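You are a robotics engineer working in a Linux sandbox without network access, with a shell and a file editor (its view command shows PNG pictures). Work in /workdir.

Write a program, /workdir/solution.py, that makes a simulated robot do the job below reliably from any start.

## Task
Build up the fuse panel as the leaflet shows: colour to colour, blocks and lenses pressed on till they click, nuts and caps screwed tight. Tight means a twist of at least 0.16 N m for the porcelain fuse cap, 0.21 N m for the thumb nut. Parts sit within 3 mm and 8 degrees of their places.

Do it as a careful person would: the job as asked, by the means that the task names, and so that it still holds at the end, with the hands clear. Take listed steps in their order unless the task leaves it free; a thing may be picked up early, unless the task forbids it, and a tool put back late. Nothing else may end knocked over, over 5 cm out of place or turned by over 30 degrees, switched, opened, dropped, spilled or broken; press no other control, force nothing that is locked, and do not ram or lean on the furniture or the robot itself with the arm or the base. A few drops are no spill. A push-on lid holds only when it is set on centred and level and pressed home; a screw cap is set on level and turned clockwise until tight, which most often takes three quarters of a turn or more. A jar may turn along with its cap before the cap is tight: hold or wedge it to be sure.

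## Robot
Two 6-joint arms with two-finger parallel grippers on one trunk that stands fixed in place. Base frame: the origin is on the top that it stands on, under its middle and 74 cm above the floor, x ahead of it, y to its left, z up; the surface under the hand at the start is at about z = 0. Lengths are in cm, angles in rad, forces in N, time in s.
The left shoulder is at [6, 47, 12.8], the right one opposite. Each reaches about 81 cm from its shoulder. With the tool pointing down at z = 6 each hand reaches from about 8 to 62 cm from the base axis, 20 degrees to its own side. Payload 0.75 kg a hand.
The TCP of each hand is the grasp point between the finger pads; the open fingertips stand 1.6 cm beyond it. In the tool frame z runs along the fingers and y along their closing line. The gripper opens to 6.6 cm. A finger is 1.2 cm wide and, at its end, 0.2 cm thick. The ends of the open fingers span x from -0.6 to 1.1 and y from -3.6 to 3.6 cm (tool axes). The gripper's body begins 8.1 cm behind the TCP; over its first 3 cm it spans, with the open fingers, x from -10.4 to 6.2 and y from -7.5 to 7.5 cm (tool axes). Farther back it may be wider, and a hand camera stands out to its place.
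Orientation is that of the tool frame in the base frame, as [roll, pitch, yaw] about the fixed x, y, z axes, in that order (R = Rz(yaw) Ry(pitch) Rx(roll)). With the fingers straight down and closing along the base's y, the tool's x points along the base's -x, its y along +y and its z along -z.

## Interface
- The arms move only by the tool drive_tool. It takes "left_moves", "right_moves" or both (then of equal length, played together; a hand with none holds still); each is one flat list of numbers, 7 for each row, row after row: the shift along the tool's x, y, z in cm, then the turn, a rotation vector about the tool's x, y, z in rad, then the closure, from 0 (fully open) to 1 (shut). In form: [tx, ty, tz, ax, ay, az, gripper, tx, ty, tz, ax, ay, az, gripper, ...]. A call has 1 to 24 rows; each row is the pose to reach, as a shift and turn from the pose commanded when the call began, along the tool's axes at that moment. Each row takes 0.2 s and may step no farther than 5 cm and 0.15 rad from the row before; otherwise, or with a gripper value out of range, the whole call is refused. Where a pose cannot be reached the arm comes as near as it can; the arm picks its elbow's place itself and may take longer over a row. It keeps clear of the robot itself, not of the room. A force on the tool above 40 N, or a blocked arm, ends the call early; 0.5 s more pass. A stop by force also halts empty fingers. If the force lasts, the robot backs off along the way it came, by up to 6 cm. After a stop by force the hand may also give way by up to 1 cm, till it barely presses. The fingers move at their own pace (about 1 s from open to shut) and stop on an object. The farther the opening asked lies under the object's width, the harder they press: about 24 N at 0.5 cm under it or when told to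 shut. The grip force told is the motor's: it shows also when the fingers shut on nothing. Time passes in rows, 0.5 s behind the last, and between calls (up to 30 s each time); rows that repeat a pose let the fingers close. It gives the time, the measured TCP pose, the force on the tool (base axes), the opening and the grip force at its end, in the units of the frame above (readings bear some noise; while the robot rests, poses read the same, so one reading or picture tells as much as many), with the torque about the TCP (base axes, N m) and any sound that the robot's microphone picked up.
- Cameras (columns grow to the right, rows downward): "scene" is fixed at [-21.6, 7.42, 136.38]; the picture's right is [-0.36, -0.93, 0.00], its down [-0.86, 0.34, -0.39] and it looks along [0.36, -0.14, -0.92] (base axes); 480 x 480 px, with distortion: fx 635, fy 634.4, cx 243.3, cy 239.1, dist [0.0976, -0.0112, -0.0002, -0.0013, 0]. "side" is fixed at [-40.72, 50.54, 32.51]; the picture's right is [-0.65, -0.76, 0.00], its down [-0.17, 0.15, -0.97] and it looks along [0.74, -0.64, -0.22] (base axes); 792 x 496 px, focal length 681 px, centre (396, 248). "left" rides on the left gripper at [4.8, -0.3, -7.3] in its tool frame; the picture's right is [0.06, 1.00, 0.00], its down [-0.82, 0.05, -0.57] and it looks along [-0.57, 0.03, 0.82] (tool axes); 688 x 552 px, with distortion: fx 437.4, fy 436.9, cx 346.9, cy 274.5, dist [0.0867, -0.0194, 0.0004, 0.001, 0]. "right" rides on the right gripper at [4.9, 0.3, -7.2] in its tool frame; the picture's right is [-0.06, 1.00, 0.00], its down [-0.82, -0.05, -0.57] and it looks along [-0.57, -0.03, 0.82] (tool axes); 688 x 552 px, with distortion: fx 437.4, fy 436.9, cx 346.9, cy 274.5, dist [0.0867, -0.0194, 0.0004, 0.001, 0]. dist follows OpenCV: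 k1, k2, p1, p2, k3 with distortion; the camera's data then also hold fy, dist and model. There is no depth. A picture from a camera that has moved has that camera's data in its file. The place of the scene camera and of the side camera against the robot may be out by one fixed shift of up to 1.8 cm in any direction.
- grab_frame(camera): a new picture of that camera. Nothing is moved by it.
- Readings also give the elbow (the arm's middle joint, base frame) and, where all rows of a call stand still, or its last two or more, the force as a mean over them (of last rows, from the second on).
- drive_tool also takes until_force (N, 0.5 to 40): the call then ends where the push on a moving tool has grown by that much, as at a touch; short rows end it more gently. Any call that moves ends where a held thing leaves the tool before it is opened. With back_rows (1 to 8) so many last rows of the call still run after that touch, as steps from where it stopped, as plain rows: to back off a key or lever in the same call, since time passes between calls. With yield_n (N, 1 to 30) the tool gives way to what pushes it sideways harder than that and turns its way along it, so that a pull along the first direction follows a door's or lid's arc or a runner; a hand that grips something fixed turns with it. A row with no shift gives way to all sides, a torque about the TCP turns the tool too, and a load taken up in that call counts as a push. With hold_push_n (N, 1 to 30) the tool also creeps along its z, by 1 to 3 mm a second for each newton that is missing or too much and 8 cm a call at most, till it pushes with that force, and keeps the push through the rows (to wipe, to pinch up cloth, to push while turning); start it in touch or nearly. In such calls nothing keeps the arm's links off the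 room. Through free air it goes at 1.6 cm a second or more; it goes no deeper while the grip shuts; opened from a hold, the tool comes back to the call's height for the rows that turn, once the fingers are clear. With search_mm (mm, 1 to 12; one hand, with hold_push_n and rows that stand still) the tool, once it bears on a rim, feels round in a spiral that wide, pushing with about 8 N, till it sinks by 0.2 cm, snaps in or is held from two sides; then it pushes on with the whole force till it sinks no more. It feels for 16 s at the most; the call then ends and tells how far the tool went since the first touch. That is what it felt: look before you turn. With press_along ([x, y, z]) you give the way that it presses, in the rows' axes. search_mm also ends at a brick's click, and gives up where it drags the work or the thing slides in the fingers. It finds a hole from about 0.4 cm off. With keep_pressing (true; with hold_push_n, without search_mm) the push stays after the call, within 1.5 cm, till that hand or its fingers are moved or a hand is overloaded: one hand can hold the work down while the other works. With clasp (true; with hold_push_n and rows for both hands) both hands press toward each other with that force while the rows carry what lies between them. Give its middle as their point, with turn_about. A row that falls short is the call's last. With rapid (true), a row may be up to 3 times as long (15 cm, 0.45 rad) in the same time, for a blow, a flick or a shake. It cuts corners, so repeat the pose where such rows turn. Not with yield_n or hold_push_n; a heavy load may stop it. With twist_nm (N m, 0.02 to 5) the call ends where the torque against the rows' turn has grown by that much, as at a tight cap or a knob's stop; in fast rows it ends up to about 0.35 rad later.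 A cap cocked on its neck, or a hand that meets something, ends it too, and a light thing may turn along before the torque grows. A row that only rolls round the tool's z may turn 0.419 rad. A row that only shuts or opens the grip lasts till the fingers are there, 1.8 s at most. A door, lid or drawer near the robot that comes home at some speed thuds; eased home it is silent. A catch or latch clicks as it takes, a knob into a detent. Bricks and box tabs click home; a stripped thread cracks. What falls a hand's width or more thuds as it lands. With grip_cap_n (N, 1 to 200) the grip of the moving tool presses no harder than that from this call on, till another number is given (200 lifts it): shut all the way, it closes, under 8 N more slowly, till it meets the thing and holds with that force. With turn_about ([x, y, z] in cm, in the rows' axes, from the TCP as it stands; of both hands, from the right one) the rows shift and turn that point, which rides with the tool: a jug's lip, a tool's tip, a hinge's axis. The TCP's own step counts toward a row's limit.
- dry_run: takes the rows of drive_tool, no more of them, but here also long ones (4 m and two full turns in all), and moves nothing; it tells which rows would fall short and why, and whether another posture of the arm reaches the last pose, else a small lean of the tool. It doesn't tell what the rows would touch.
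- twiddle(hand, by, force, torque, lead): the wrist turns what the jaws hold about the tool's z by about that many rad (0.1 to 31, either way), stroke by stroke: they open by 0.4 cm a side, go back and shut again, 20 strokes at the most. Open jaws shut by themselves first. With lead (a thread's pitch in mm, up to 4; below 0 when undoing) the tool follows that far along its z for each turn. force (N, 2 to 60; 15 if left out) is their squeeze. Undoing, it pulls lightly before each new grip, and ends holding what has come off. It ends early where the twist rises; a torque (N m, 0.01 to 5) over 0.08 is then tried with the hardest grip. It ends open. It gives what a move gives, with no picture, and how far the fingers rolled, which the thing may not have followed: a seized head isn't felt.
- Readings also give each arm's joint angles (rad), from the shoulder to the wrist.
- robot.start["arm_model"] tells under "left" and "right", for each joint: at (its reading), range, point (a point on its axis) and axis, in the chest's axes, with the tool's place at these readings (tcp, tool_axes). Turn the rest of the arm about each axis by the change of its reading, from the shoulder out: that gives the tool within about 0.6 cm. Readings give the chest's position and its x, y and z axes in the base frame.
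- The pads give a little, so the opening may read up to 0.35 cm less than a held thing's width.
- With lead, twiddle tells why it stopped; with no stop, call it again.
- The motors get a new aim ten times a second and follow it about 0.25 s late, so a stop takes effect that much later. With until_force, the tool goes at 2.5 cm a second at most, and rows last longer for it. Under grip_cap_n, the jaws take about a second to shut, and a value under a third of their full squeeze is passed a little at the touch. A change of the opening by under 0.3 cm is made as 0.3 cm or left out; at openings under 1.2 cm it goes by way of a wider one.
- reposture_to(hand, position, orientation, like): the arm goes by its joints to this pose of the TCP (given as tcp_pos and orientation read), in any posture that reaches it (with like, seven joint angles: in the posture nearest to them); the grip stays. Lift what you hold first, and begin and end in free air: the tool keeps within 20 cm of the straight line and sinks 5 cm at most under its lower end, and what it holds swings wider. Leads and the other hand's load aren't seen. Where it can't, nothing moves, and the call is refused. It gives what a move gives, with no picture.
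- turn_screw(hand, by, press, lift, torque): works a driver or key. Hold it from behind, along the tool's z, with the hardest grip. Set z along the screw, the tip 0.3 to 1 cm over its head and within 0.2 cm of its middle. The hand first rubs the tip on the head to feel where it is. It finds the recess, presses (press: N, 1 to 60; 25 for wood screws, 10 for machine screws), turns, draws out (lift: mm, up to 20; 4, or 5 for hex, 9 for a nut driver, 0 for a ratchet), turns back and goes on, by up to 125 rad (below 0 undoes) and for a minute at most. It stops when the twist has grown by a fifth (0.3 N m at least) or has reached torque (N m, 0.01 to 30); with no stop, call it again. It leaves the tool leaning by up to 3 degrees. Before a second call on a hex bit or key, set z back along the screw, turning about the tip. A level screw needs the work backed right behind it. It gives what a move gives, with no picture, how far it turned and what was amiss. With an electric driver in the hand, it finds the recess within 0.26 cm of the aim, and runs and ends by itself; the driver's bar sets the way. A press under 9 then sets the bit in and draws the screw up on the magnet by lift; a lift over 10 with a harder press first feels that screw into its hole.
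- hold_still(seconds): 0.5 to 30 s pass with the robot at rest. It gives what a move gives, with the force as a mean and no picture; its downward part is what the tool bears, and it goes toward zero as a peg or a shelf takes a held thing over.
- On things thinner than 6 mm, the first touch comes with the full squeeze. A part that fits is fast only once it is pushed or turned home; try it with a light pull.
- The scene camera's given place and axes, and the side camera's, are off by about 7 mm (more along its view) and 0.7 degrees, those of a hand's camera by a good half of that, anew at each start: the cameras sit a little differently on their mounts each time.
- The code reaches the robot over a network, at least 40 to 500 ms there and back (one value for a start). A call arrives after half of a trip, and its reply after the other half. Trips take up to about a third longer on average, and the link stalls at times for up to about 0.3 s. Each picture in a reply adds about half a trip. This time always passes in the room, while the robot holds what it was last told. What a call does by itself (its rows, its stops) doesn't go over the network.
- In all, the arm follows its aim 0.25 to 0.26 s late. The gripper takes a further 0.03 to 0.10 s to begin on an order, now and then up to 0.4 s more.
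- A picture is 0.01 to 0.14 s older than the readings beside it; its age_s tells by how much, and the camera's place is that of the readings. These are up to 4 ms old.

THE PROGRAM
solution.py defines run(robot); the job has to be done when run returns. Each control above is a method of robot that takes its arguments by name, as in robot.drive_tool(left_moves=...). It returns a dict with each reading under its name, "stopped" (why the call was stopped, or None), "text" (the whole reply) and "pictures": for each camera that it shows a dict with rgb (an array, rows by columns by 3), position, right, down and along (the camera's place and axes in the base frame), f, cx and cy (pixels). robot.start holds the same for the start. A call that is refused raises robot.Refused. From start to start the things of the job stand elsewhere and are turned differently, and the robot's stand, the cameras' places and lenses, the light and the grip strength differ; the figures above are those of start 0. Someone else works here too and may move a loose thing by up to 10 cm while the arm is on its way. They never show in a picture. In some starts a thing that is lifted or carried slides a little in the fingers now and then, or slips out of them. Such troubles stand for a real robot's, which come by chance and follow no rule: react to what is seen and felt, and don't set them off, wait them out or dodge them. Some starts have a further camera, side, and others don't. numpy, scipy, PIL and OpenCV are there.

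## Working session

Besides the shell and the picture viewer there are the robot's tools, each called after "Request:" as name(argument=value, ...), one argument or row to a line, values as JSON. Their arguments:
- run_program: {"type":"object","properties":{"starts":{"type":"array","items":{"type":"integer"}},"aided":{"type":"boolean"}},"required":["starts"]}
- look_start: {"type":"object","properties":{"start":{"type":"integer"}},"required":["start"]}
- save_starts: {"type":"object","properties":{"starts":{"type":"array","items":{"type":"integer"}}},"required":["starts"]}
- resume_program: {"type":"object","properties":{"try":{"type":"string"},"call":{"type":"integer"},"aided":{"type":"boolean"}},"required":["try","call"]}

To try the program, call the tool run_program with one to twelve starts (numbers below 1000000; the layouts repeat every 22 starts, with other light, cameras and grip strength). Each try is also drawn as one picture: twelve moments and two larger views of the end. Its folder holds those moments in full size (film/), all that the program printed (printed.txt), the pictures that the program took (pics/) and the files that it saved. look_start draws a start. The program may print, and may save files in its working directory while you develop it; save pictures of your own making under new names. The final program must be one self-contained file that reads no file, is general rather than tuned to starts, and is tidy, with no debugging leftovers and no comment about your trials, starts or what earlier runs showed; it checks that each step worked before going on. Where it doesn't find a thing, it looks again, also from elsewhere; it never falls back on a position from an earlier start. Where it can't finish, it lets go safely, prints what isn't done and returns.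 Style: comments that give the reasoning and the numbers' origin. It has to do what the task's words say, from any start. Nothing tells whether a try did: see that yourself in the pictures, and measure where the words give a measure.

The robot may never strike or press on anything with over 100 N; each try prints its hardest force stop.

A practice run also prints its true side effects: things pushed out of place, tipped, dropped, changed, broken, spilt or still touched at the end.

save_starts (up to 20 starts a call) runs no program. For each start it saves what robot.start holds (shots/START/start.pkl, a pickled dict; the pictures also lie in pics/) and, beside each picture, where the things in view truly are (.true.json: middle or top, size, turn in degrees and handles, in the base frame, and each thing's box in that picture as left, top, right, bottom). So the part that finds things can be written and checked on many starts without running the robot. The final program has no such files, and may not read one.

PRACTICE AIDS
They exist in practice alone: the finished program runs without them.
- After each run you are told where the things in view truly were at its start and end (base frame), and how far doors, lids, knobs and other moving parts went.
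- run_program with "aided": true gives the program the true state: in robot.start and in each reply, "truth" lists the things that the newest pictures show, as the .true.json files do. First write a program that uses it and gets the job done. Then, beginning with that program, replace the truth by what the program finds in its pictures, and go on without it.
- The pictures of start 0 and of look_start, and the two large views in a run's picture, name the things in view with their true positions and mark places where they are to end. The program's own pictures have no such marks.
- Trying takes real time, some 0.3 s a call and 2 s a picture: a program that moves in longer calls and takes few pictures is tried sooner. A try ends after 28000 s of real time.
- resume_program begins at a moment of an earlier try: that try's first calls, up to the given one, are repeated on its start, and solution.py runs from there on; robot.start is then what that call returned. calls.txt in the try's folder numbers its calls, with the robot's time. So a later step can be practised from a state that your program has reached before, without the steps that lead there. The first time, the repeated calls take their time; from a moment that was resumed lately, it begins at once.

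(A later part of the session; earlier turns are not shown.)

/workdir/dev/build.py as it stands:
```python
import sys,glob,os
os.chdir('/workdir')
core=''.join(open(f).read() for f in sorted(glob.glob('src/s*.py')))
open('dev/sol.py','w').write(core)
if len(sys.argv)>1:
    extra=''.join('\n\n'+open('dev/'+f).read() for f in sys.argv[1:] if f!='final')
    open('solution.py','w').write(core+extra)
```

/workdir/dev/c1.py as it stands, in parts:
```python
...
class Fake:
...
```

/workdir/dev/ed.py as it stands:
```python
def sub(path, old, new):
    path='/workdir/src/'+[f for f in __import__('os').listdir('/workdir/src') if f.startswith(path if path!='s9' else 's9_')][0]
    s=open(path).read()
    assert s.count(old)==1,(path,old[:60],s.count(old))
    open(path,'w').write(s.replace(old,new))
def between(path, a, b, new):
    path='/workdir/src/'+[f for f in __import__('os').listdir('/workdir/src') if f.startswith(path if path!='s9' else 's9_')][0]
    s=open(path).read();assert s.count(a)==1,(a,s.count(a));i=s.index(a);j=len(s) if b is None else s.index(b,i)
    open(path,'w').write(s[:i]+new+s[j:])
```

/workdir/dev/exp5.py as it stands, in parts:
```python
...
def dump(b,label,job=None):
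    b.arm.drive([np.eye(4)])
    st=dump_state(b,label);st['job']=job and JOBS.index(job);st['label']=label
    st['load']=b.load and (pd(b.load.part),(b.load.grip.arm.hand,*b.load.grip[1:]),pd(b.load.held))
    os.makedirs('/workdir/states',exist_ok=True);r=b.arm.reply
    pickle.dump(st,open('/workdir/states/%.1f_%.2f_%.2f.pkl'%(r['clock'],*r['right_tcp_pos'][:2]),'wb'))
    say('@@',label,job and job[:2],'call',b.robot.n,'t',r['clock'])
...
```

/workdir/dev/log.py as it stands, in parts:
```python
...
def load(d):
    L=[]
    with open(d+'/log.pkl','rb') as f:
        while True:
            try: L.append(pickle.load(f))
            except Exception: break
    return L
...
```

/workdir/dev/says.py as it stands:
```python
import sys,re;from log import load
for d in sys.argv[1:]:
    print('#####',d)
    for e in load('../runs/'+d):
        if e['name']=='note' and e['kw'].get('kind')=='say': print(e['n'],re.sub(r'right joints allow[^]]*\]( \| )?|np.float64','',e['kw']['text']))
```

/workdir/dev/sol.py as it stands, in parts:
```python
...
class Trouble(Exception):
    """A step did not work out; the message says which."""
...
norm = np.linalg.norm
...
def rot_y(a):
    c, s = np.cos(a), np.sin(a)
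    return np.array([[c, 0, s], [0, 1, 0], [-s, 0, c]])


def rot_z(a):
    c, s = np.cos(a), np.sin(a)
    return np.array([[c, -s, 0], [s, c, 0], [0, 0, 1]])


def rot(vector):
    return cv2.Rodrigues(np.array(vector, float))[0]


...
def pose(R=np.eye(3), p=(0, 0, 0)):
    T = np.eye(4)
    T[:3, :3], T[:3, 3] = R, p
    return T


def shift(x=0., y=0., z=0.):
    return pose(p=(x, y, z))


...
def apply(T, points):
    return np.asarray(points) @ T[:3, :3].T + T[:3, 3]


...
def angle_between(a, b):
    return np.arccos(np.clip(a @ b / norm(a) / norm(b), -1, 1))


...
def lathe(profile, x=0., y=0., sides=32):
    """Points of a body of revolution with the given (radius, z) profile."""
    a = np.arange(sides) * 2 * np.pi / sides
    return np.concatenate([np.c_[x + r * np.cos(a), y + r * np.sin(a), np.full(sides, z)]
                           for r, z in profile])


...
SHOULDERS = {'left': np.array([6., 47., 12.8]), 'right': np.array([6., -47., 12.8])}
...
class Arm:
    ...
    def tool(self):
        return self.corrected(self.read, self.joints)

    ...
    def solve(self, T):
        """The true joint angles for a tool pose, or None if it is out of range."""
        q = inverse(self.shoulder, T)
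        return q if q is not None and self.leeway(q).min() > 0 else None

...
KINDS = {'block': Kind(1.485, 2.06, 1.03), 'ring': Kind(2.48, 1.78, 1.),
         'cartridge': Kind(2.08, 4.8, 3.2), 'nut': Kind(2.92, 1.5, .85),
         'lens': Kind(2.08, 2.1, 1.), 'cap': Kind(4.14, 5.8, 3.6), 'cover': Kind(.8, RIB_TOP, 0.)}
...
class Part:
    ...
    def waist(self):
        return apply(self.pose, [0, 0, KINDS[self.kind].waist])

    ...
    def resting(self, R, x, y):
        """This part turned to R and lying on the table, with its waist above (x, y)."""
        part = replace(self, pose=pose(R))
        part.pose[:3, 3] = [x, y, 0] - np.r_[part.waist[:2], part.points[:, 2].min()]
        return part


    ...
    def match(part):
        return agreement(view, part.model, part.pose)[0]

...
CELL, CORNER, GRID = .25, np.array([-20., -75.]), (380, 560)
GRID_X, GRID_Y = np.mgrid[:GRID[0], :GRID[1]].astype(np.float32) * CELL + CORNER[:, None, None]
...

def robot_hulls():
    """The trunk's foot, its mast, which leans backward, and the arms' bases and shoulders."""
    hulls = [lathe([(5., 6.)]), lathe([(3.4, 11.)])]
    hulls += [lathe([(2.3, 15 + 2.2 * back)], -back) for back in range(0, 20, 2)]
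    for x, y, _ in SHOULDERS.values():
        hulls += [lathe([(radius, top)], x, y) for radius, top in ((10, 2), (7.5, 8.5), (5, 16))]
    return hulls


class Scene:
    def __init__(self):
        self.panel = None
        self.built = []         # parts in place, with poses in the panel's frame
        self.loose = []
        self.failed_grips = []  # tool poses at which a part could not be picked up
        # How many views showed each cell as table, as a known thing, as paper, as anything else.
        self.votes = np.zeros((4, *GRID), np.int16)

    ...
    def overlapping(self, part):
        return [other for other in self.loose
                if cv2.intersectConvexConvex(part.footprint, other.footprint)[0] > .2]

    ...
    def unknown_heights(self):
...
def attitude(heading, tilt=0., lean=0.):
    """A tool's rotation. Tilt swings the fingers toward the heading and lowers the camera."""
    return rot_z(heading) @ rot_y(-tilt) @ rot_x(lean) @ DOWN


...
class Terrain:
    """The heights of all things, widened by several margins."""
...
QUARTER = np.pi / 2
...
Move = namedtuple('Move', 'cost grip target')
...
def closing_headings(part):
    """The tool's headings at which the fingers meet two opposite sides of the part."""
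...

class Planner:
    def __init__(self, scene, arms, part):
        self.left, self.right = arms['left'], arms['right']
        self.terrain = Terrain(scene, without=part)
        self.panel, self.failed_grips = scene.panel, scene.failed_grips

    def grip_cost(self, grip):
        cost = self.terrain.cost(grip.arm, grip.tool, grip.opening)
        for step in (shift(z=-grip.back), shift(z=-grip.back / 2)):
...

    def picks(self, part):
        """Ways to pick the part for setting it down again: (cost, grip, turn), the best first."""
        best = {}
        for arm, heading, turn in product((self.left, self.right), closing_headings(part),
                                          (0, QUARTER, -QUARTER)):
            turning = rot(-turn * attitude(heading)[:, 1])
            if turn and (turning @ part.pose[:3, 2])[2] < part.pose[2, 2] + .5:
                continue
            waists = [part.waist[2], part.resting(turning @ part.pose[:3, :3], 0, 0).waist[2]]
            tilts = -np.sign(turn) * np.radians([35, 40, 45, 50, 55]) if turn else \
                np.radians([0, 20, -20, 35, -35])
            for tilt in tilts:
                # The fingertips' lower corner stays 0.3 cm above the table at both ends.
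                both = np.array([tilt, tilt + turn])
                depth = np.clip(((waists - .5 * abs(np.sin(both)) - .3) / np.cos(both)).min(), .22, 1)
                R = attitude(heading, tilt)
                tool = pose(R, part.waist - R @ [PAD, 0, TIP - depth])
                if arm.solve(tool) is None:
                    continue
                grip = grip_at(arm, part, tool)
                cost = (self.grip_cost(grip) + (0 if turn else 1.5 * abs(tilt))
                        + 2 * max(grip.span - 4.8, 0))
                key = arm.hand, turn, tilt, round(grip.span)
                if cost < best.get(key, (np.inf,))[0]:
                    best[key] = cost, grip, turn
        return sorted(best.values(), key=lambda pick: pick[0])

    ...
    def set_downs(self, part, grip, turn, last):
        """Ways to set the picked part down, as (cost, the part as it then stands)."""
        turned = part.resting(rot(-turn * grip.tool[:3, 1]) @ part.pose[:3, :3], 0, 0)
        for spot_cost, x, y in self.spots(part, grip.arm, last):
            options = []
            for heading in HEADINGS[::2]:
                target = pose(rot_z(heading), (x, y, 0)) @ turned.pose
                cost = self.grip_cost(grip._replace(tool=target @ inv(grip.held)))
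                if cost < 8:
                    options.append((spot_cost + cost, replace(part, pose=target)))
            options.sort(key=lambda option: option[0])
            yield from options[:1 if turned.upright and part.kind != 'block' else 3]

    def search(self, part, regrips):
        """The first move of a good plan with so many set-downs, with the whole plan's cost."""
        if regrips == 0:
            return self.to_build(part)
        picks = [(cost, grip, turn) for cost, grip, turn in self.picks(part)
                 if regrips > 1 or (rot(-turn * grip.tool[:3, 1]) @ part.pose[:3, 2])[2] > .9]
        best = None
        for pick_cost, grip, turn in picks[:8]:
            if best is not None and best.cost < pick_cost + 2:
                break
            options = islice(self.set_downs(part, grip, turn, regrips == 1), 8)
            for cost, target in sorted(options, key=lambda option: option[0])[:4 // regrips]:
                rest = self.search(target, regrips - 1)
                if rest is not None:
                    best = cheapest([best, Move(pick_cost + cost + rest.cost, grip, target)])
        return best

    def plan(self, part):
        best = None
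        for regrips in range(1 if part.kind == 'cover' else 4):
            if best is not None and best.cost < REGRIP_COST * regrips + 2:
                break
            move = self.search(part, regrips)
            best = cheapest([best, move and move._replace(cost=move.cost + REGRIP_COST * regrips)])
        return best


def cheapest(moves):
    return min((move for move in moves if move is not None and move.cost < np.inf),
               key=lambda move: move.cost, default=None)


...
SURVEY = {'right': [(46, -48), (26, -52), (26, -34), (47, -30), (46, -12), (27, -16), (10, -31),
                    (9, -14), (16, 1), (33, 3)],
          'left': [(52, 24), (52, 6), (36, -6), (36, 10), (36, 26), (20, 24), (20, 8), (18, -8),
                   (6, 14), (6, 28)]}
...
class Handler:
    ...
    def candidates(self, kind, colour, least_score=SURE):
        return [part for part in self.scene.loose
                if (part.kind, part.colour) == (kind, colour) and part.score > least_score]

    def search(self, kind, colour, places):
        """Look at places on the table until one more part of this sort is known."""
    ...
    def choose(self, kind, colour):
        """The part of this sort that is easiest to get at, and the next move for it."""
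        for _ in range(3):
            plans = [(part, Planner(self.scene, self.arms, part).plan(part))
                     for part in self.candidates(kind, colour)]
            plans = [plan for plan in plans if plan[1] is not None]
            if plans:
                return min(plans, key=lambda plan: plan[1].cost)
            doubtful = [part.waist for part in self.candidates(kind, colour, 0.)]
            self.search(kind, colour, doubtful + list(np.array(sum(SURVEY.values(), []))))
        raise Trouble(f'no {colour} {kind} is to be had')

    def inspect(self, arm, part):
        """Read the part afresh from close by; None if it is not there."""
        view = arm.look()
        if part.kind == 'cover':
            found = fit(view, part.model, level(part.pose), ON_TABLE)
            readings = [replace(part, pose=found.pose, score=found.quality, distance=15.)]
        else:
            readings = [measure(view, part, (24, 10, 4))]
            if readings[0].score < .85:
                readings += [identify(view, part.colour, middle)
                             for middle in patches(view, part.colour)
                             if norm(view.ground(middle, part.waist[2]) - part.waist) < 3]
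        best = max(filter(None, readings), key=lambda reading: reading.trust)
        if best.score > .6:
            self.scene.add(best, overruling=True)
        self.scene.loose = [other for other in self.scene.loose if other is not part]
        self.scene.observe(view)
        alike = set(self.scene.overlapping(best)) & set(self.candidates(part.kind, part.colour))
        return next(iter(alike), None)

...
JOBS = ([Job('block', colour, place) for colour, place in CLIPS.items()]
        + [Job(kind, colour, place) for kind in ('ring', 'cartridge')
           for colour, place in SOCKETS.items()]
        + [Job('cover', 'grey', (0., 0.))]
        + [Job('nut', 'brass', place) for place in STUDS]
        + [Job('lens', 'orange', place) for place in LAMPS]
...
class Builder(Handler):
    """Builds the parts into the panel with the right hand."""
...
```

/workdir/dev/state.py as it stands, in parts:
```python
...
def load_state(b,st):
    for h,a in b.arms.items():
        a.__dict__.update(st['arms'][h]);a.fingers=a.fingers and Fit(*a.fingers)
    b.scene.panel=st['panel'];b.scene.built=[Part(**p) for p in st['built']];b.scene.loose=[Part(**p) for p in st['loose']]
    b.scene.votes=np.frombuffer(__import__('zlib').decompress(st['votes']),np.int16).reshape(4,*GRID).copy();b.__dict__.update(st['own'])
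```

```bash
cd /workdir/dev; cat > n1.py <<'E'
"""offline: how often is there a plan for a part put at random, and does the robot's own check allow it"""
from m4 import *
import sys,time
X0=np.array([2.99,7.27,4.74,-7.61,12.28,9.2,7.36,15.46,3.,-0.74])
def gap(T,w):
    x=X0;P=[]
    for s in(-1,1):
        for xx in np.linspace(-3,2.6,3):
            for zz in(-4.2,-6,-8): P.append([xx,s*(w/2+x[0]),zz])
        for xx in np.linspace(-3.2,3.2,3):
            for zz in(-8,-11): P.append([xx,s*x[1],zz])
        for zz in(-6.8,-10): P.append([x[2],s*1.6,zz])
        for zz in(-9.3,-14): P.append([x[3],s*2.5,zz])
    P=apply(T,np.array(P))-[6,-47,0];r=np.hypot(*P.T[:2]);z=P[:,2]
    def cyl(R,H):
        d=np.stack([r-R,z-H],-1);return norm(np.maximum(d,0),axis=-1)+np.minimum(d.max(-1),0)
    return (np.minimum(cyl(x[4],x[5]),cyl(x[6],x[7]))-x[9]).min()
def states(d):
    L=load('../runs/'+d);out=[]
    for e in L:
        if e['name']=='note' and e['kw'].get('kind')=='state' and e['kw']['label']=='job': out.append(e['kw']['state'])
    return L[:1],out
if __name__=='__main__':
    seed,count,mode=int(sys.argv[1]),int(sys.argv[2]),sys.argv[3];rng=np.random.default_rng(seed)
    try: A=pickle.load(open('/tmp/states012.pkl','rb'))
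    except Exception: A=[states('012_start%d'%s) for s in range(12)];pickle.dump(A,open('/tmp/states012.pkl','wb'))
    res=[];only=[int(x) for x in sys.argv[4:]]
    for n in range(count):
        rng=np.random.default_rng([seed,n])
        if only and n not in only: continue
        s=rng.integers(12);L,S=A[s];j=rng.choice([k for k in range(len(S)) if k!=8]);job=JOBS[j]
        b=Builder(Fake(L));load_state(b,S[j]);b.scene.loose.remove(b.candidates(job.kind,job.colour)[0])
        T=Terrain(b.scene);occupied=np.maximum(T.known,b.scene.unknown_heights())>0
        occupied&=np.hypot(GRID_X-6,GRID_Y+47)>11;occupied&=np.hypot(GRID_X,GRID_Y)>7
        room=cv2.distanceTransform((~occupied).astype(np.uint8),cv2.DIST_L2,5)*CELL
        lying=job.kind in('block','cap') or rng.random()<.1
        need=3.5+lying*KINDS[job.kind].height/3
        rb,rm=np.hypot(GRID_X-6,GRID_Y+47),np.hypot(GRID_X,GRID_Y)
        ok=(room>need)&(rb>12.2+1.8*lying)&(rm>9+lying)&(GRID_X>2)&(GRID_X<57)&(GRID_Y>-56)&(GRID_Y<30)
        if mode=='base': ok&=rb<17
        if mode=='mast': ok&=rm<15
        if mode=='tight': ok&=room<need+1
        if not ok.any(): continue
        i=rng.choice(np.flatnonzero(ok));x,y=GRID_X.flat[i],GRID_Y.flat[i]
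        R=rot_z(rng.uniform(0,7))@(rot_y(np.pi/2) if lying else np.eye(3))
        p=Part(job.kind,job.colour,np.eye(4),.9,20.,3.).resting(R,x,y);b.scene.loose.append(p)
        t=time.time();m=Planner(b.scene,b.arms,p).plan(p);t=time.time()-t
        g=m and min(gap(m.grip.tool@shift(z=-k),m.grip.opening) for k in(0,m.grip.back))
        res.append((m is not None,t,g if m else 9,m.cost if m else np.nan))
        if m is None or g<0 or t>15 or only:
            early=None
            if m is None:
                load_state(b,S[0]);b.scene.loose=[o for o in b.scene.loose if o not in b.scene.overlapping(p)]+[p];early=Planner(b.scene,b.arms,p).plan(p)
            print(n,'start',s,job.kind,'lying' if lying else '',p.waist[:2],p.pose[:2,2],'rb %.1f rm %.1f room %.1f t %.1f'%(rb.flat[i],rm.flat[i],room.flat[i],t),m and 'cost %.1f gap %.1f tilt %.0f'%(m.cost,g,np.degrees(np.arccos(-m.grip.tool[2,2]))),'early',early and '%.1f'%early.cost,flush=True)
    r=np.array(res,float);print(mode,'n',len(r),'no plan',(r[:,0]==0).sum(),'self-collision',(r[:,2]<0).sum(),'time',r[:,1].mean().round(2),r[:,1].max().round(1),'cost',np.nanmean(r[:,3]).round(2))
E
python3 n1.py 0 1 any; (python3 n1.py 1 80 base > /tmp/o1 &  python3 n1.py 2 60 mast > /tmp/o2; wait); cat /tmp/o1 /tmp/o2
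```

```text
any n 1 no plan 0 self-collision 0 time 0.03 0.0 cost 0.04
10 start 2 lens  [ 11.25 -35.25] [0. 0.] rb 12.9 rm 37.0 room 5.0 t 1.5 cost 20.0 gap -1.2 tilt 35 early None
18 start 5 block lying [ 16.5 -36. ] [-0.44  0.9 ] rb 15.2 rm 39.6 room 4.6 t 0.0 cost 7.2 gap -0.8 tilt 40 early None
21 start 7 lens  [  7.75 -32.75] [0. 0.] rb 14.4 rm 33.7 room 12.6 t 0.0 cost 2.6 gap -1.6 tilt 0 early None
27 start 10 cap lying [  4.25 -30.5 ] [0.89 0.45] rb 16.6 rm 30.8 room 11.0 t 0.2 cost 5.2 gap -0.1 tilt 40 early None
29 start 1 cap lying [  5.75 -32.5 ] [-0.84  0.54] rb 14.5 rm 33.0 room 9.1 t 0.4 cost 13.4 gap -1.6 tilt 0 early None
34 start 3 lens  [ 15.  -35.5] [0. 0.] rb 14.6 rm 38.5 room 10.0 t 0.0 cost 1.4 gap -0.3 tilt 0 early None
36 start 1 nut  [ 19.75 -50.5 ] [0. 0.] rb 14.2 rm 54.2 room 7.3 t 0.0 cost 5.6 gap -2.3 tilt 0 early None
39 start 10 nut  [ 16.25 -37.  ] [0. 0.] rb 14.3 rm 40.4 room 5.8 t 0.0 cost 4.8 gap -1.1 tilt 0 early None
65 start 5 cartridge lying [  9.   -30.75] [-0.99  0.15] rb 16.5 rm 32.0 room 7.5 t 0.3 cost 6.2 gap -0.2 tilt 40 early None
77 start 2 nut  [ 17.5 -52.5] [0. 0.] rb 12.7 rm 55.3 room 5.2 t 1.1 cost 11.2 gap -0.3 tilt 20 early None
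base n 80 no plan 0 self-collision 10 time 0.31 6.5 cost 3.66
6 start 2 cap lying [11.  -3.5] [-0.94  0.34] rb 43.8 rm 11.5 room 7.9 t 6.1 None early 10.0
mast n 60 no plan 1 self-collision 0 time 0.83 7.6 cost 5.4
```

```bash
cd /workdir/dev; cat > e40.py <<'E'
from ed import *
between('s6','def robot_hulls','class Scene','''def robot_hulls():
    """The trunk's foot, its mast, which leans backward, and the arms' bases and shoulders.

    They are as wide as the robot's own guard against meeting itself takes them.
    """
    hulls = [lathe([(5., 6.)]), lathe([(3.4, 11.)])]
    hulls += [lathe([(2.3, 19 + 2.2 * back)], -back) for back in range(0, 20, 2)]
    for x, y, _ in SHOULDERS.values():
        hulls += [lathe([(radius, top)], x, y) for radius, top in ((9.75, 8.5), (7, 12.5), (4.5, 16))]
    return hulls


''')
between('s7','    def picks(self, part):','            for tilt in tilts:','''    def picks(self, part, turns_left):
        """Ways to pick the part for setting it down again: (cost, grip, turn), the best first."""
        best = {}
        for arm, heading, turn in product((self.left, self.right), closing_headings(part),
                                          (0, QUARTER, -QUARTER)):
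            turned = rot(-turn * attitude(heading)[:, 1]) @ part.pose[:3, :3]
            if turns_to_upright(turned) > min(turns_left, turns_to_upright(part.pose) - bool(turn)):
                continue
            waists = [part.waist[2], part.resting(turned, 0, 0).waist[2]]
            tilts = np.radians(-np.sign(turn) * np.arange(35, 56, 5) if turn else np.arange(-48, 49, 12))
''')
sub('s7','''class Planner:''','''def turns_to_upright(R):
    return round(angle_between(R[:3, 2], Z) / QUARTER)


class Planner:''')
sub('s7','''            yield from options[:1 if turned.upright and part.kind != 'block' else 3]''',
'''            yield from options[:1 if turned.upright and part.kind != 'block' else None]''')
between('s7','        picks = [(cost, grip, turn) for cost','    def plan(self, part):','''        best = None
        for pick_cost, grip, turn in self.picks(part, regrips - 1)[:8]:
            if best is not None and best.cost < pick_cost + 2:
                break
            options = sorted(islice(self.set_downs(part, grip, turn, regrips == 1), 16),
                             key=lambda option: option[0])
            plans = ((cost, target, self.search(target, regrips - 1)) for cost, target in options)
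            for cost, target, rest in islice((plan for plan in plans if plan[2]), 4 // regrips):
                best = cheapest([best, Move(pick_cost + cost + rest.cost, grip, target)])
        return best

''')
between('s8','        for _ in range(3):\n            plans','    def inspect','''        for searched in (False, True):
            plans = [(part, Planner(self.scene, self.arms, part).plan(part))
                     for part in self.candidates(kind, colour)]
            plans = [plan for plan in plans if plan[1] is not None]
            if plans:
                return min(plans, key=lambda plan: plan[1].cost)
            if not searched:
                doubtful = [part.waist for part in self.candidates(kind, colour, 0.)]
                self.search(kind, colour, doubtful + list(np.array(sum(SURVEY.values(), []))))
        raise Trouble(f'no {colour} {kind} is to be had')

''')
E
PYTHONPATH=. python3 e40.py; python3 build.py; (python3 n1.py 1 120 base > /tmp/o1 &  python3 n1.py 2 100 mast > /tmp/o2; wait); cat /tmp/o1 /tmp/o2
```

```text
10 start 2 lens  [ 11.25 -35.25] [0. 0.] rb 12.9 rm 37.0 room 5.0 t 0.2 None early 5.2
29 start 1 cap lying [  5.75 -32.5 ] [-0.84  0.54] rb 14.5 rm 33.0 room 9.1 t 0.4 cost 12.1 gap -0.5 tilt 12 early None
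37 start 1 lens  [  2.25 -31.25] [0. 0.] rb 16.2 rm 31.3 room 8.6 t 0.0 cost 2.0 gap -0.2 tilt 0 early None
53 start 10 ring  [ 14.75 -36.  ] [0. 0.] rb 14.1 rm 38.9 room 6.3 t 0.0 cost 2.5 gap -0.9 tilt 0 early None
89 start 3 lens  [ 19.25 -49.25] [0. 0.] rb 13.4 rm 52.9 room 3.8 t 1.2 cost 11.5 gap -0.5 tilt 24 early None
base n 120 no plan 1 self-collision 4 time 0.27 3.9 cost 4.84
mast n 100 no plan 0 self-collision 0 time 0.27 2.2 cost 4.17
```

```bash
cd /workdir/dev; cat > n2.py <<'E'
from n1 import *
A=pickle.load(open('/tmp/states012.pkl','rb'))
for s in range(12):
    L,S=A[s]
    for j,st in enumerate(S):
        b=Builder(Fake(L));load_state(b,st);job=JOBS[j]
        ps=[(p,Planner(b.scene,b.arms,p).plan(p)) for p in b.candidates(job.kind,job.colour)]
        p,m=min(ps,key=lambda x:x[1].cost if x[1] else 99)
        g=m and min(gap(m.grip.tool@shift(z=-k),m.grip.opening) for k in(0,m.grip.back))
        if m is None or g<.8 or m.cost>(9 if job.kind in('block','cap') else 6.5):
            load_state(b,S[0]);q=b.scene.overlapping(p);e=q and Planner(b.scene,b.arms,q[0]).plan(q[0])
            print(s,j,p,p.waist,m and 'cost %.1f gap %.1f tilt %.0f %s q %s'%(m.cost,g,np.degrees(np.arccos(-m.grip.tool[2,2])),m.grip.arm.hand,m.grip.arm.solve(m.grip.tool)),'early',e and '%.1f gap %.1f'%(e.cost,gap(e.grip.tool,e.grip.opening)),flush=True)
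E
python3 n2.py
```

```text
0 16 white cap [7.65 7.72 2.07] cost 9.5 gap 35.1 tilt 36 right q [1.31 0.81 1.12 0.65 1.31 1.31] early 9.6 gap 35.1
1 0 blue block [ 52.08 -42.42   0.74] cost 10.6 gap 25.7 tilt 12 right q [0.   0.46 1.66 0.24 0.95 1.85] early 10.6 gap 25.7Traceback (most recent call last):
  File "/workdir/dev/n2.py", line 8, in <module>
    p,m=min(ps,key=lambda x:x[1].cost if x[1] else 99)
        ~~~^^^^^^^^^^^^^^^^^^^^^^^^^^^^^^^^^^^^^^^^^^^
ValueError: min() iterable argument is empty
```

```bash
cd /workdir/dev; sed -i 's/^        p,m=min(ps/        if not ps: continue\n        p,m=min(ps/' n2.py; python3 n2.py
```

```text
0 16 white cap [7.65 7.72 2.07] cost 9.5 gap 35.1 tilt 36 right q [1.31 0.81 1.12 0.65 1.31 1.31] early 9.6 gap 35.1
1 0 blue block [ 52.08 -42.42   0.74] cost 10.6 gap 25.7 tilt 12 right q [0.   0.46 1.66 0.24 0.95 1.85] early 10.6 gap 25.7
2 0 blue block [ 30.34 -41.36   0.74] cost 9.0 gap 6.3 tilt 12 right q [ 0.41 -0.02  2.39 -0.26  0.86 -1.05] early 9.0 gap 6.3
2 1 green block [ 39.18 -35.46   0.74] cost 10.0 gap 15.3 tilt 12 right q [ 0.41  0.13  2.18 -0.22  0.69  0.9 ] early 10.7 gap 19.1
2 10 brass nut [ 10.65 -31.19   0.85] cost 2.1 gap -0.1 tilt 0 right q [ 1.27 -0.35  2.7   0.    0.79  0.75] early 2.1 gap -0.1
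3 4 blue ring [49.96 15.33  1.  ] cost 6.7 gap 56.8 tilt 0 left q [-0.63  0.77  1.09  0.    1.29  2.51] early 6.8 gap 56.8
4 13 orange lens [ 10.25 -35.21   1.  ] cost 6.8 gap 0.5 tilt 12 right q [ 1.25 -0.31  2.69 -0.02  0.97 -0.05] early 5.9 gap 1.5
5 15 white cap [33.47  9.38  2.07] cost 9.9 gap 46.7 tilt 0 left q [-0.93  0.5   1.54  0.    1.1  -2.13] early 10.0 gap 46.7
5 16 white cap [38.25 -0.69  2.07] cost 9.5 gap 37.1 tilt 0 right q [0.96 0.86 0.89 0.   1.39 2.54] early 8.7 gap 37.1
6 14 white cap [25.64 14.99  2.06] cost 9.8 gap 46.0 tilt 0 left q [-1.02  0.26  1.93  0.    0.95  0.16] early 10.3 gap 46.0
6 15 white cap [5.11 9.43 2.07] cost 10.6 gap 41.9 tilt 12 left q [-1.56  0.15  2.13 -0.08  0.66 -2.83] early 10.9 gap 40.3
6 16 white cap [5.11 9.43 2.07] cost 10.6 gap 41.9 tilt 12 left q [-1.56  0.15  2.13 -0.08  0.66 -2.83] early 10.9 gap 40.3
7 16 white cap [ 5.12 29.    2.07] cost 10.5 gap 55.2 tilt 12 left q [-1.8  -0.2   2.56  0.18  0.94  0.64] early 11.3 gap 54.1
8 3 red ring [50.97  3.85  1.  ] cost 8.2 gap 47.3 tilt 12 left q [-0.8   0.99  0.67  0.11  1.3   2.58] early 8.2 gap 47.3
9 1 green block [ 20.91 -38.77   0.74] cost 9.1 gap 1.6 tilt 12 right q [ 0.67 -0.19  2.58 -0.15  0.93 -0.52] early 6.3 gap 3.1
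9 2 green ring [54.94  2.28  1.  ] cost 7.6 gap 50.7 tilt 24 left q [-0.73  0.99  0.71 -0.02  1.02  0.06] early []
9 13 orange lens [ 18.18 -53.67   1.  ] cost 4.6 gap 0.7 tilt 12 right q [-0.57 -0.26  2.65  0.05  0.96  0.18] early 4.7 gap 0.8
10 1 green block [ 17.3  -16.67   2.3 ] cost 10.4 gap 13.2 tilt 0 right q [ 1.22  0.11  2.15  0.    0.88 -1.24] early 11.2 gap 13.2
10 2 green ring [51.61  2.7   1.  ] cost 9.2 gap 45.5 tilt 24 left q [-0.85  0.88  0.94  0.27  0.99  2.44] early 9.2 gap 45.9
11 0 blue block [ 47.82 -45.52   0.74] cost 11.0 gap 23.5 tilt 12 right q [ 0.13  0.46  1.67 -0.2   1.14 -0.93] early 11.0 gap 23.5
11 7 blue cartridge [42.27 24.91  1.04] cost 9.5 gap 60.9 tilt 0 left q [-0.55  0.41  1.73  0.    1.    0.94] early 9.4 gap 60.9
```

```bash
cd /workdir/dev; cat > n3.py <<'E'
from log import load
import re,sys,collections,numpy as np,glob
Z=collections.defaultdict(list);PR=collections.defaultdict(list)
for d in sys.argv[1:]:
    kind=None;cur=[]
    for e in load(d):
        if e['name']=='note' and e['kw'].get('kind')=='say':
            t=e['kw']['text']
            m=re.match(r"@@ job \('(\w+)'",t)
            if m: kind=m[1]
            m=re.match(r"\s+press (\d+)\.00 1.20\s+part \[.*?([\d.]+) *\] tilt",t)
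            if m: cur.append('%s:%s%s'%(m[1],m[2],'!' if 'snap' in t else ''))
            m=re.match(r" seated (\w+) \[(.*?)\] tilt ([\d.]+) q ([\d.]+) (\w+) truth (.*)",t)
            if m and float(m[4])>.45:
                z=float(m[2].split()[2]);tr=re.search(r"\]\), (\d+), \[([\d.]+), ",m[6])
                Z[kind].append((z,tr and float(tr[2])))
                if cur: PR[kind].append(d[-2:].strip('t')+'> '+' '.join(cur)+' seen %.2f true %s'%(z,tr and tr[2]))
                cur=[]
for k,v in Z.items():
    print(k,'seen z',np.percentile([a for a,b in v],[0,10,50,90,100]).round(2),collections.Counter(b for a,b in v))
for k in ('ring','cartridge','cover'):
    print(k);print('\n'.join(PR[k]) if k=='cartridge' else ' | '.join(p for p in PR[k] if p.count(':')>1 or k=='cover'))
E
python3 n3.py ../runs/012_start*
```

```text
block seen z [0.03 0.08 0.11 0.17 0.24] Counter({1.5: 24})
ring seen z [-0.05 -0.01  0.01  0.03  0.06] Counter({3.1: 41})
cartridge seen z [-0.05  0.08  0.14  0.18  0.25] Counter({3.5: 38})
cover seen z [-0.02 -0.01  0.02  0.04  0.04] Counter({4.0: 12})
nut seen z [-0.09 -0.04  0.02  0.49  0.56] Counter({4.4: 24, 4.9: 6})
lens seen z [-0.14 -0.1   0.02  0.08  0.12] Counter({4.5: 35})
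cap seen z [0.02 0.04 0.07 0.1  0.12] Counter({None: 22, 3.1: 6, 3.2: 4})
ring
0> 10:3.46 13:3.47 16:3.47 19:3.47 22:3.48 25:3.48 28:3.49 seen 0.03 true 3.1 | 4> 10:2.97 13:2.96 seen -0.03 true 3.1 | 8> 10:3.31 13:3.3 16:3.3 seen 0.01 true 3.1 | 8> 10:3.47 13:3.47 16:3.45 19:3.45 22:3.45 25:3.41 28:3.4 seen 0.01 true 3.1 | 8> 10:3.35 13:3.35 16:3.34 19:3.34 22:3.34 25:3.33 28:3.33 seen 0.02 true 3.1
cartridge
0> 10:4.13 13:3.73 16:3.5 19:3.51 seen 0.14 true 3.5
0> 10:4.24 13:4.24 16:4.17 19:3.84 22:3.52 25:3.5 seen 0.00 true 3.5
0> 10:4.2 13:4.2 16:3.84 19:3.58 22:3.56 seen 0.11 true 3.5
1> 10:3.87 13:3.65 16:3.5 19:3.48 seen 0.13 true 3.5
1> 10:4.07 13:3.82 16:3.5 19:3.49 seen 0.16 true 3.5
1> 10:4.2 13:4.2 16:4.08 19:3.85 22:3.47 25:3.47 seen 0.18 true 3.5
10> 10:4.14 13:4.13 16:4.11 19:3.78 22:3.42 25:3.4 seen 0.12 true 3.5
10> 10:4.01 13:3.53 16:3.4 19:3.39 seen 0.16 true 3.5
10> 10:3.85 13:3.46 16:3.45 seen 0.12 true 3.5
11> 10:4.07 13:3.77 16:3.46 19:3.35 22:3.31 seen 0.18 true 3.5
11> 10:3.91 13:3.44 16:3.43 seen 0.08 true 3.5
11> 10:4.24 13:4.19 16:3.94 19:3.54 22:3.49 seen 0.15 true 3.5
2> 10:4.04 13:3.76 16:3.39 19:3.36 seen 0.16 true 3.5
2> 10:4.06 13:4.06 16:3.99 19:3.64 22:3.34 25:3.34 seen 0.17 true 3.5
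2> 10:4.03 13:3.84 16:3.37 19:3.31 seen 0.13 true 3.5
3> 10:3.75 13:3.36 16:3.35 seen 0.12 true 3.5
3> 10:4.02 13:3.98 16:3.65 19:3.31 22:3.29 seen 0.11 true 3.5
3> 10:4.02 13:3.79 16:3.48 19:3.47 seen 0.07 true 3.5
4> 10:4.03 13:4. 16:3.87 19:3.5 22:3.3 25:3.23 seen 0.12 true 3.5
4> 10:4.03 13:4. 16:3.72 19:3.39 22:3.37 seen 0.17 true 3.5
4> 10:4.06 13:3.97 16:3.64 19:3.4 22:3.37 seen 0.13 true 3.5
5> 10:4.1 13:3.99 16:3.88 19:3.45 22:3.31 25:3.22 seen 0.10 true 3.5
5> 10:4.13 13:4.11 16:3.91 19:3.62 22:3.43 25:3.3 28:2.86 seen 0.17 true 3.5
5> 10:3.99 13:3.84 16:3.47 19:3.29 22:3.27 seen 0.13 true 3.5
6> 10:4.15 13:3.82 16:3.44 19:3.43 seen 0.12 true 3.5
6> 10:4.14 13:3.86 16:3.5 19:3.49 seen 0.14 true 3.5
6> 10:4.2 13:4.2 16:4.18 19:3.88 22:3.49 25:3.4 seen 0.12 true 3.5
7> 10:3.87 13:3.87 16:3.85 19:3.76 22:3.6 25:3.45 28:3.44 seen 0.25 true 3.5
7> 10:3.96 13:3.95 16:3.84 19:3.78 22:3.54 25:3.44 seen 0.07 true 3.5
7> 10:3.91 13:3.91 16:3.87 19:3.77 22:3.52 25:3.52 seen 0.14 true 3.5
8> 10:3.78 13:3.78 16:3.72 19:3.46 22:3.25 25:3.18 seen 0.16 true 3.5
8> 10:3.97 13:3.67 16:3.44 19:3.43 seen -0.05 true 3.5
8> 10:4.19 13:4.18 16:4.01 19:3.62 22:3.44 25:3.28 28:2.69 seen 0.15 true 3.5
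9> 10:3.94 13:3.8 16:3.52 19:3.42 seen 0.17 true 3.5
9> 10:4.12 13:3.99 16:3.66 19:3.55 22:3.5 seen 0.19 true 3.5
9> 10:4.13 13:4.12 16:3.95 19:3.55 22:3.5 seen 0.08 true 3.5
cover
```

```bash
cd /workdir/dev; cat > n4.py <<'E'
from log import load
import re,sys,collections,numpy as np,glob
for d in sys.argv[2:]:
    kind=None;cur=[]
    for e in load(d):
        if e['name']=='note' and e['kw'].get('kind')=='say':
            t=e['kw']['text']
            m=re.match(r"@@ job \('(\w+)'",t)
            if m:
                if cur: print(d[-2:].strip('t'),kind,' '.join(cur));cur=[]
                kind=m[1]
            if kind!=sys.argv[1]: continue
            m=re.match(r"\s+stroke (part|tips) \[(.*?)\] tilt.*?q6 (\S+) .*? tw (\S+) w ([\d.]+)",t)
            if m: cur.append('%s/%s%s'%(m[4][1:4] if m[4][0]=='0' else m[4][:5],m[5][1:],'S' if 'STOP' in t or 'torque' in t else ''))
            m=re.match(r"\s+tighten (\w+) (.*?) (part|tips)",t)
            if m: w=m[2].split();cur.append('[%s n%d max%s last%s]'%(m[1][0],len(w),max(w,key=lambda x:float(x.split('!')[0])),w[-1]))
            if 'TROUBLE' in t: cur.append('<'+t[8:40]+'>')
    if cur: print(d[-2:].strip('t'),kind,' '.join(cur))
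E
python3 n4.py nut ../runs/012_start*
```

```text
0 nut .02/.69 -0.26/.55S [F n1 max0.15 last0.15] -0.24/.55S [F n1 max0.16 last0.16] .09/.69 .12/.69 .02/.69 -0.14/.69S [F n36 max0.18 last0.11] -0.13/.87S [F n36 max0.18 last0.14] .15/.69 -0.16/.69S [F n36 max0.22 last0.20] -0.17/.69S [T n2 max0.35 last0.34]
0 nut <a part slipped out of the right > .08/.69 -0.11/.52S [F n1 max0.08 last0.08] -0.14/.66S [F n6 max0.20 last0.10] .01/.69 .05/.90 .14/.69 -0.02/.69 -0.06/.69S [F n36 max0.11 last0.11] .03/.69S [T n16 max0.57 last0.57]
1 nut .07/.70 .04/.67 .02/.67 .08/.67 .03/.67 .04/.67 -0.31/.67S [T n4 max0.44 last0.44]
1 nut .10/.83 .04/.70 .10/.67 .06/.67 .00/.67 .05/.70 .10/.70 -0.00/.70 .15/.67 .09/.70 .04/.67 .02/.70 -0.07/.70S [T n3 max0.59 last0.59]
10 nut .05/.85 -0.00/.89 .04/.89 .08/.69 .05/.69 .09/.69 -0.20/.69S [T n3 max0.44 last0.44]
10 nut .02/.69 .03/.69 .09/.69 .08/.69 .07/.69 .05/.69 .05/.69 -0.23/.69S [T n3 max0.42 last0.42]
11 nut .14/.69 .07/.69 .08/.69 .01/.69 .01/.69 .02/.69 -0.01/.88 -0.13/.88S [T n28 max0.43 last0.43]
11 nut .07/.88 -0.01/.69 .05/.69 -0.00/.69 -0.02/.69 .08/.69 .05/.69 -0.14/.69S [T n2 max0.45 last0.42]
2 nut .03/.89 -0.00/.86 .03/.76 .03/.68 .03/.68 .02/.68 -0.17/.68S [T n4 max0.42 last0.42]
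2 nut .03/.86 .07/.86 .05/.86 .05/.68 .01/.68 .01/.68 -0.05/.68 -0.18/.68S [T n8 max0.40 last0.40]
3 nut .06/.69 .05/.69 .05/.69 -0.09/.69S [F n36 max0.17 last0.10] .01/.69 .04/.69 .07/.69 -0.19/.69S [T n2 max0.43 last0.43]
3 nut -0.00/.69 .09/.52 .00/.69 -0.06/.69 .09/.69 .06/.69 .00/.69 -0.11/.69S [T n3 max0.44 last0.43]
4 nut .01/.88 .11/.88 .04/.67 .10/.67 .02/.67 .07/.67 -0.15/.70S [T n14 max0.54 last0.54]
4 nut .05/.88 .05/.88 .07/.67 .05/.67 .04/.67 .07/.67 -0.17/.67S [T n2 max0.45 last0.45]
5 nut .04/.68 .07/.68 .13/.68 .02/.68 .06/.68 .07/.68 -0.19/.68S [T n9 max0.41 last0.40]
5 nut .06/.68 .07/.68 .07/.68 .00/.70 -0.00/.68 .02/.68 .01/.68 -0.02/.68S [T n3 max0.41 last0.41]
6 nut .08/.88 .08/.69 .09/.69 .23/.69 .02/.69 .10/.69 -0.11/.69S [F n36 max0.34 last0.14] -0.04/.86S [T n4 max0.40 last0.40]
6 nut <a part slipped out of the right > .11/.69 .02/.69 .06/.69 .02/.69 .11/.69 -0.02/.69 .09/.69 .00/.69S [T n4 max0.42 last0.40]
7 nut .00/.68 .09/.68 .21/.68 .12/.68 .11/.68 .06/.68 -0.31/.68S [T n2 max0.43 last0.43]
7 nut .06/.90 -0.00/.84 .01/.68 .01/.68 .02/.68 .02/.68 .07/.68 -0.24/.68S [T n3 max0.48 last0.48]
8 nut .01/.67 -0.10/.52S [F n1 max0.11 last0.11] -0.15/.70S [F n33 max0.25 last0.20] -0.13/.52S [F n1 max0.14 last0.14] -0.13/.73S [F n31 max0.26 last0.24] -0.17/.52S [F n1 max0.19 last0.19] -0.15/.73S [F n20 max0.21 last0.19] -0.11/.55S [F n1 max0.10 last0.10] -0.16/.52S [F n1 max0.16 last0.16] -0.14/.52S [F n1 max0.17 last0.17] -0.16/.73S [F n33 max0.24 last0.16] -0.17/.55S [F n1 max0.17 last0.17] -0.17/.76S [F n36 max0.31 last0.31] -0.18/.55S [F n1 max0.20 last0.20] -0.13/.58S [F n1 max0.15 last0.15] -0.10/.61S [F n8 max0.23 last0.21] -0.22/.73S [T n21 max0.37 last0.35] <the brass nut is not home in its> .06/.85 .21/.67 -0.15/.67S [F n36 max0.19 last0.09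] -0.15/.67S [F n36 max0.17 last0.07] -0.15/.67S [F n36 max0.17 last0.15] .09/.85 -0.12/.67S [F n36 max0.18 last0.12] -0.09/.67S [T n4 max0.38 last0.38]
8 nut -0.04/.67 -0.27/.49S [F n1 max0.14 last0.14] -0.21/.49S [F n1 max0.15 last0.15] -0.25/.49S [F n1 max0.15 last0.15] -0.17/.52S [F n1 max0.12 last0.12] -0.12/.52S [F n1 max0.10 last0.10] -0.16/.52S [F n1 max0.13 last0.13] -0.21/.73S [F n36 max0.21 last0.20] -0.20/.52S [F n1 max0.12 last0.12] -0.16/.52S [F n1 max0.13 last0.13] -0.26/.52S [F n1 max0.09 last0.09] -0.21/.52S [F n1 max0.15 last0.15] -0.22/.73S [F n36 max0.21 last0.13] -0.16/.64S [F n5 max0.18 last0.14] -0.13/.55S [F n1 max0.11 last0.11] -0.17/.55S [F n1 max0.12 last0.12] -0.13/.55S [F n1 max0.07 last0.07] -0.20/.55S [F n1 max0.14 last0.14] -0.22/.55S [F n1 max0.15 last0.15] -0.18/.55S [F n1 max0.21 last0.21] .17/.67 .13/.67 .06/.67 -0.16/.67S [F n36 max0.14 last0.07] -0.11/.67S [F n36 max0.15 last0.12] -0.11/.70S [F n36 max0.18 last0.07] -0.15/.67S [F n36 max0.18 last0.09] -0.18/.70S [T n3 max0.40 last0.40]
9 nut .05/.69 .09/.69 .01/.69 .03/.69 -0.01/.69 .10/.69 -0.21/.69S [T n3 max0.43 last0.43]
9 nut .06/.69 .07/.69 -0.07/.69 .01/.69 .04/.69 .07/.69 -0.09/.69S [T n8 max0.45 last0.45]
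```

```bash
cd /workdir/dev; python3 says.py 012_start0 | awk '$1>=492 && $1<720' | grep -v "^[0-9]*    \(slide\|settle\|set_op\)" | cut -c1-330 | head -48
```

```text
492 @@ install ('nut', 'brass') call 492 t 899.3
495  refit [ 0.45 -0.01  2.09] [ 0.05 -0.04  0.07] 0.69 w 2.69
495  aim [ 0.19  0.07 -0.17 -0.05 -0.02 -0.19] 0.86 90
505    stroke part [-10.83  -4.21   5.04] tilt 0.2 q6 2.820 F [-1.3, -3.6, 5.3] tw 0.027 w 2.69/24  [(array([-0.03, -0.07]), 0, [5.0, 6.5])]
514    hold tips [-10.59  -4.42   4.65] tilt 0.3 q6 -2.827 F [-0.4, -0.1, -0.9] tw -0.070 w 2.66/24 
516    stroke tips [-10.77  -4.05   4.53] tilt 0.1 q6 1.199 F [0.3, 1.1, 0.2] tw -0.266 w 2.55/24 STOP 15 torque grew by the amount asked [(array([-0.03, -0.07]), 0, [5.0, 6.5])]
517    tighten False 0.15 tips [-10.77  -4.05   4.53] tilt 0.1 q6 1.196 F [0.4, 0.0, 0.1] tw 0.145 w 2.55/24 
524    hold tips [-10.54  -4.43   4.55] tilt 0.5 q6 -2.820 F [-0.3, -1.6, -0.2] tw -0.010 w 2.55/24 
525    stroke tips [-10.75  -4.5    4.53] tilt 0.3 q6 -2.059 F [0.0, 0.8, 1.7] tw -0.241 w 2.55/24 STOP 8 torque grew by the amount asked [(array([-0.03, -0.07]), 0, [5.0, 6.5])]
526    tighten False 0.16 tips [-10.75  -4.51   4.53] tilt 0.3 q6 -2.054 F [0.2, -0.4, 0.1] tw 0.158 w 2.55/24 
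533    hold tips [-10.59  -4.38   4.68] tilt 0.3 q6 -2.831 F [0.6, 0.7, 1.4] tw -0.038 w 2.69/24 
536    stroke tips [-10.53  -4.22   4.55] tilt 0.8 q6 2.815 F [1.6, 1.4, 7.1] tw 0.096 w 2.69/24  [(array([-0.03, -0.07]), 0, [4.8, 6.3])]
545    hold tips [-10.58  -4.39   4.66] tilt 0.2 q6 -2.831 F [0.8, 1.1, 0.2] tw -0.038 w 2.69/24 
548    stroke tips [-10.54  -4.22   4.5 ] tilt 0.2 q6 2.813 F [0.6, -2.2, 4.7] tw 0.123 w 2.69/24  [(array([-0.03, -0.07]), 0, [4.7, 6.2])]
557    hold tips [-10.71  -4.27   4.82] tilt 0.4 q6 -2.829 F [-2.3, -4.1, -0.8] tw -0.034 w 2.76/24 
560    stroke tips [-10.73  -4.22   4.62] tilt 0.5 q6 2.813 F [-1.4, -0.7, 7.3] tw 0.027 w 2.69/24  [(array([-0.03, -0.07]), 0, [4.6, 6.1])]
569    hold tips [-10.44  -4.55   4.54] tilt 0.5 q6 -2.829 F [-1.7, -2.1, -0.3] tw -0.059 w 2.80/24 
570    stroke tips [-10.63  -4.59   4.53] tilt 0.6 q6 -2.403 F [0.5, -0.1, 2.0] tw -0.149 w 2.69/24 STOP 5 torque grew by the amount asked [(array([-0.03, -0.07]), 0, [4.6, 6.1])]
606    tighten False 0.10 0.11 0.16 0.15 0.13 0.15 0.14 0.13 0.16 0.13 0.13 0.15 0.12 0.14 0.14 0.15 0.15 0.13 0.14 0.12 0.12 0.16 0.15 0.17 0.13 0.13 0.12 0.09 0.12 0.13 0.18 0.10 0.09 0.13 0.08 0.11 tips [-10.99  -4.57   4.54] tilt 0.7 q6 -1.518 F [0.7, -1.1, 1.1] tw 0.110 w 2.69/24 
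613    hold tips [-10.45  -4.54   4.55] tilt 0.4 q6 -2.838 F [0.4, -0.6, 0.5] tw 0.041 w 2.87/24 
614    stroke tips [-10.87  -4.64   4.55] tilt 0.5 q6 -1.859 F [0.2, 0.6, 2.9] tw -0.135 w 2.87/24 STOP 11 torque grew by the amount asked [(array([-0.03, -0.07]), 0, [4.6, 6.1])]
650    tighten False 0.11 0.13 0.11 0.10 0.13 0.18 0.14 0.14 0.14 0.17 0.15 0.11 0.11 0.12 0.10 0.10 0.11 0.14 0.15 0.13 0.13 0.11 0.14 0.10 0.11 0.11 0.08 0.12 0.14 0.06 0.14 0.10 0.12 0.08 0.09 0.14 tips [-11.15  -4.44   4.54] tilt 0.7 q6 -0.979 F [2.3, 3.2, 1.8] tw 0.145 w 2.83/24 
656    hold tips [-10.55  -4.45   4.63] tilt 0.3 q6 -2.841 F [-0.4, 0.2, 1.0] tw -0.004 w 2.73/24 
663    stroke tips [-10.51  -4.26   4.5 ] tilt 0.6 q6 2.813 F [-0.8, -3.3, 6.8] tw 0.155 w 2.69/24  [(array([-0.03, -0.07]), 0, [4.5, 6.0])]
672    hold tips [-10.55  -4.45   4.52] tilt 0.2 q6 -2.827 F [1.1, 2.4, 1.8] tw -0.068 w 2.69/24 
673    stroke tips [-10.59  -4.5    4.52] tilt 0.5 q6 -2.656 F [0.0, -1.2, 1.6] tw -0.164 w 2.69/24 STOP 7 torque grew by the amount asked [(array([-0.03, -0.07]), 0, [4.5, 6.0])]
709    tighten False 0.10 0.12 0.15 0.15 0.18 0.15 0.14 0.16 0.16 0.12 0.13 0.14 0.12 0.14 0.12 0.15 0.17 0.18 0.13 0.13 0.15 0.17 0.14 0.13 0.14 0.16 0.15 0.14 0.15 0.17 0.21 0.17 0.22 0.19 0.16 0.20 tips [-10.89  -4.58   4.53] tilt 0.3 q6 -1.777 F [-1.5, -4.9, -4.3] tw 0.200 w 2.69/24 
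716    hold tips [-10.49  -4.49   4.59] tilt 0.3 q6 -2.838 F [-0.8, -1.9, 0.5] tw -0.007 w 2.87/24 
719    stroke tips [-10.93  -4.26   4.52] tilt 0.2 q6 -0.785 F [1.0, 1.3, 0.4] tw -0.178 w 2.69/24 STOP 9 torque grew by the amount asked [(array([-0.03, -0.07]), 0, [4.4, 5.9])]
```

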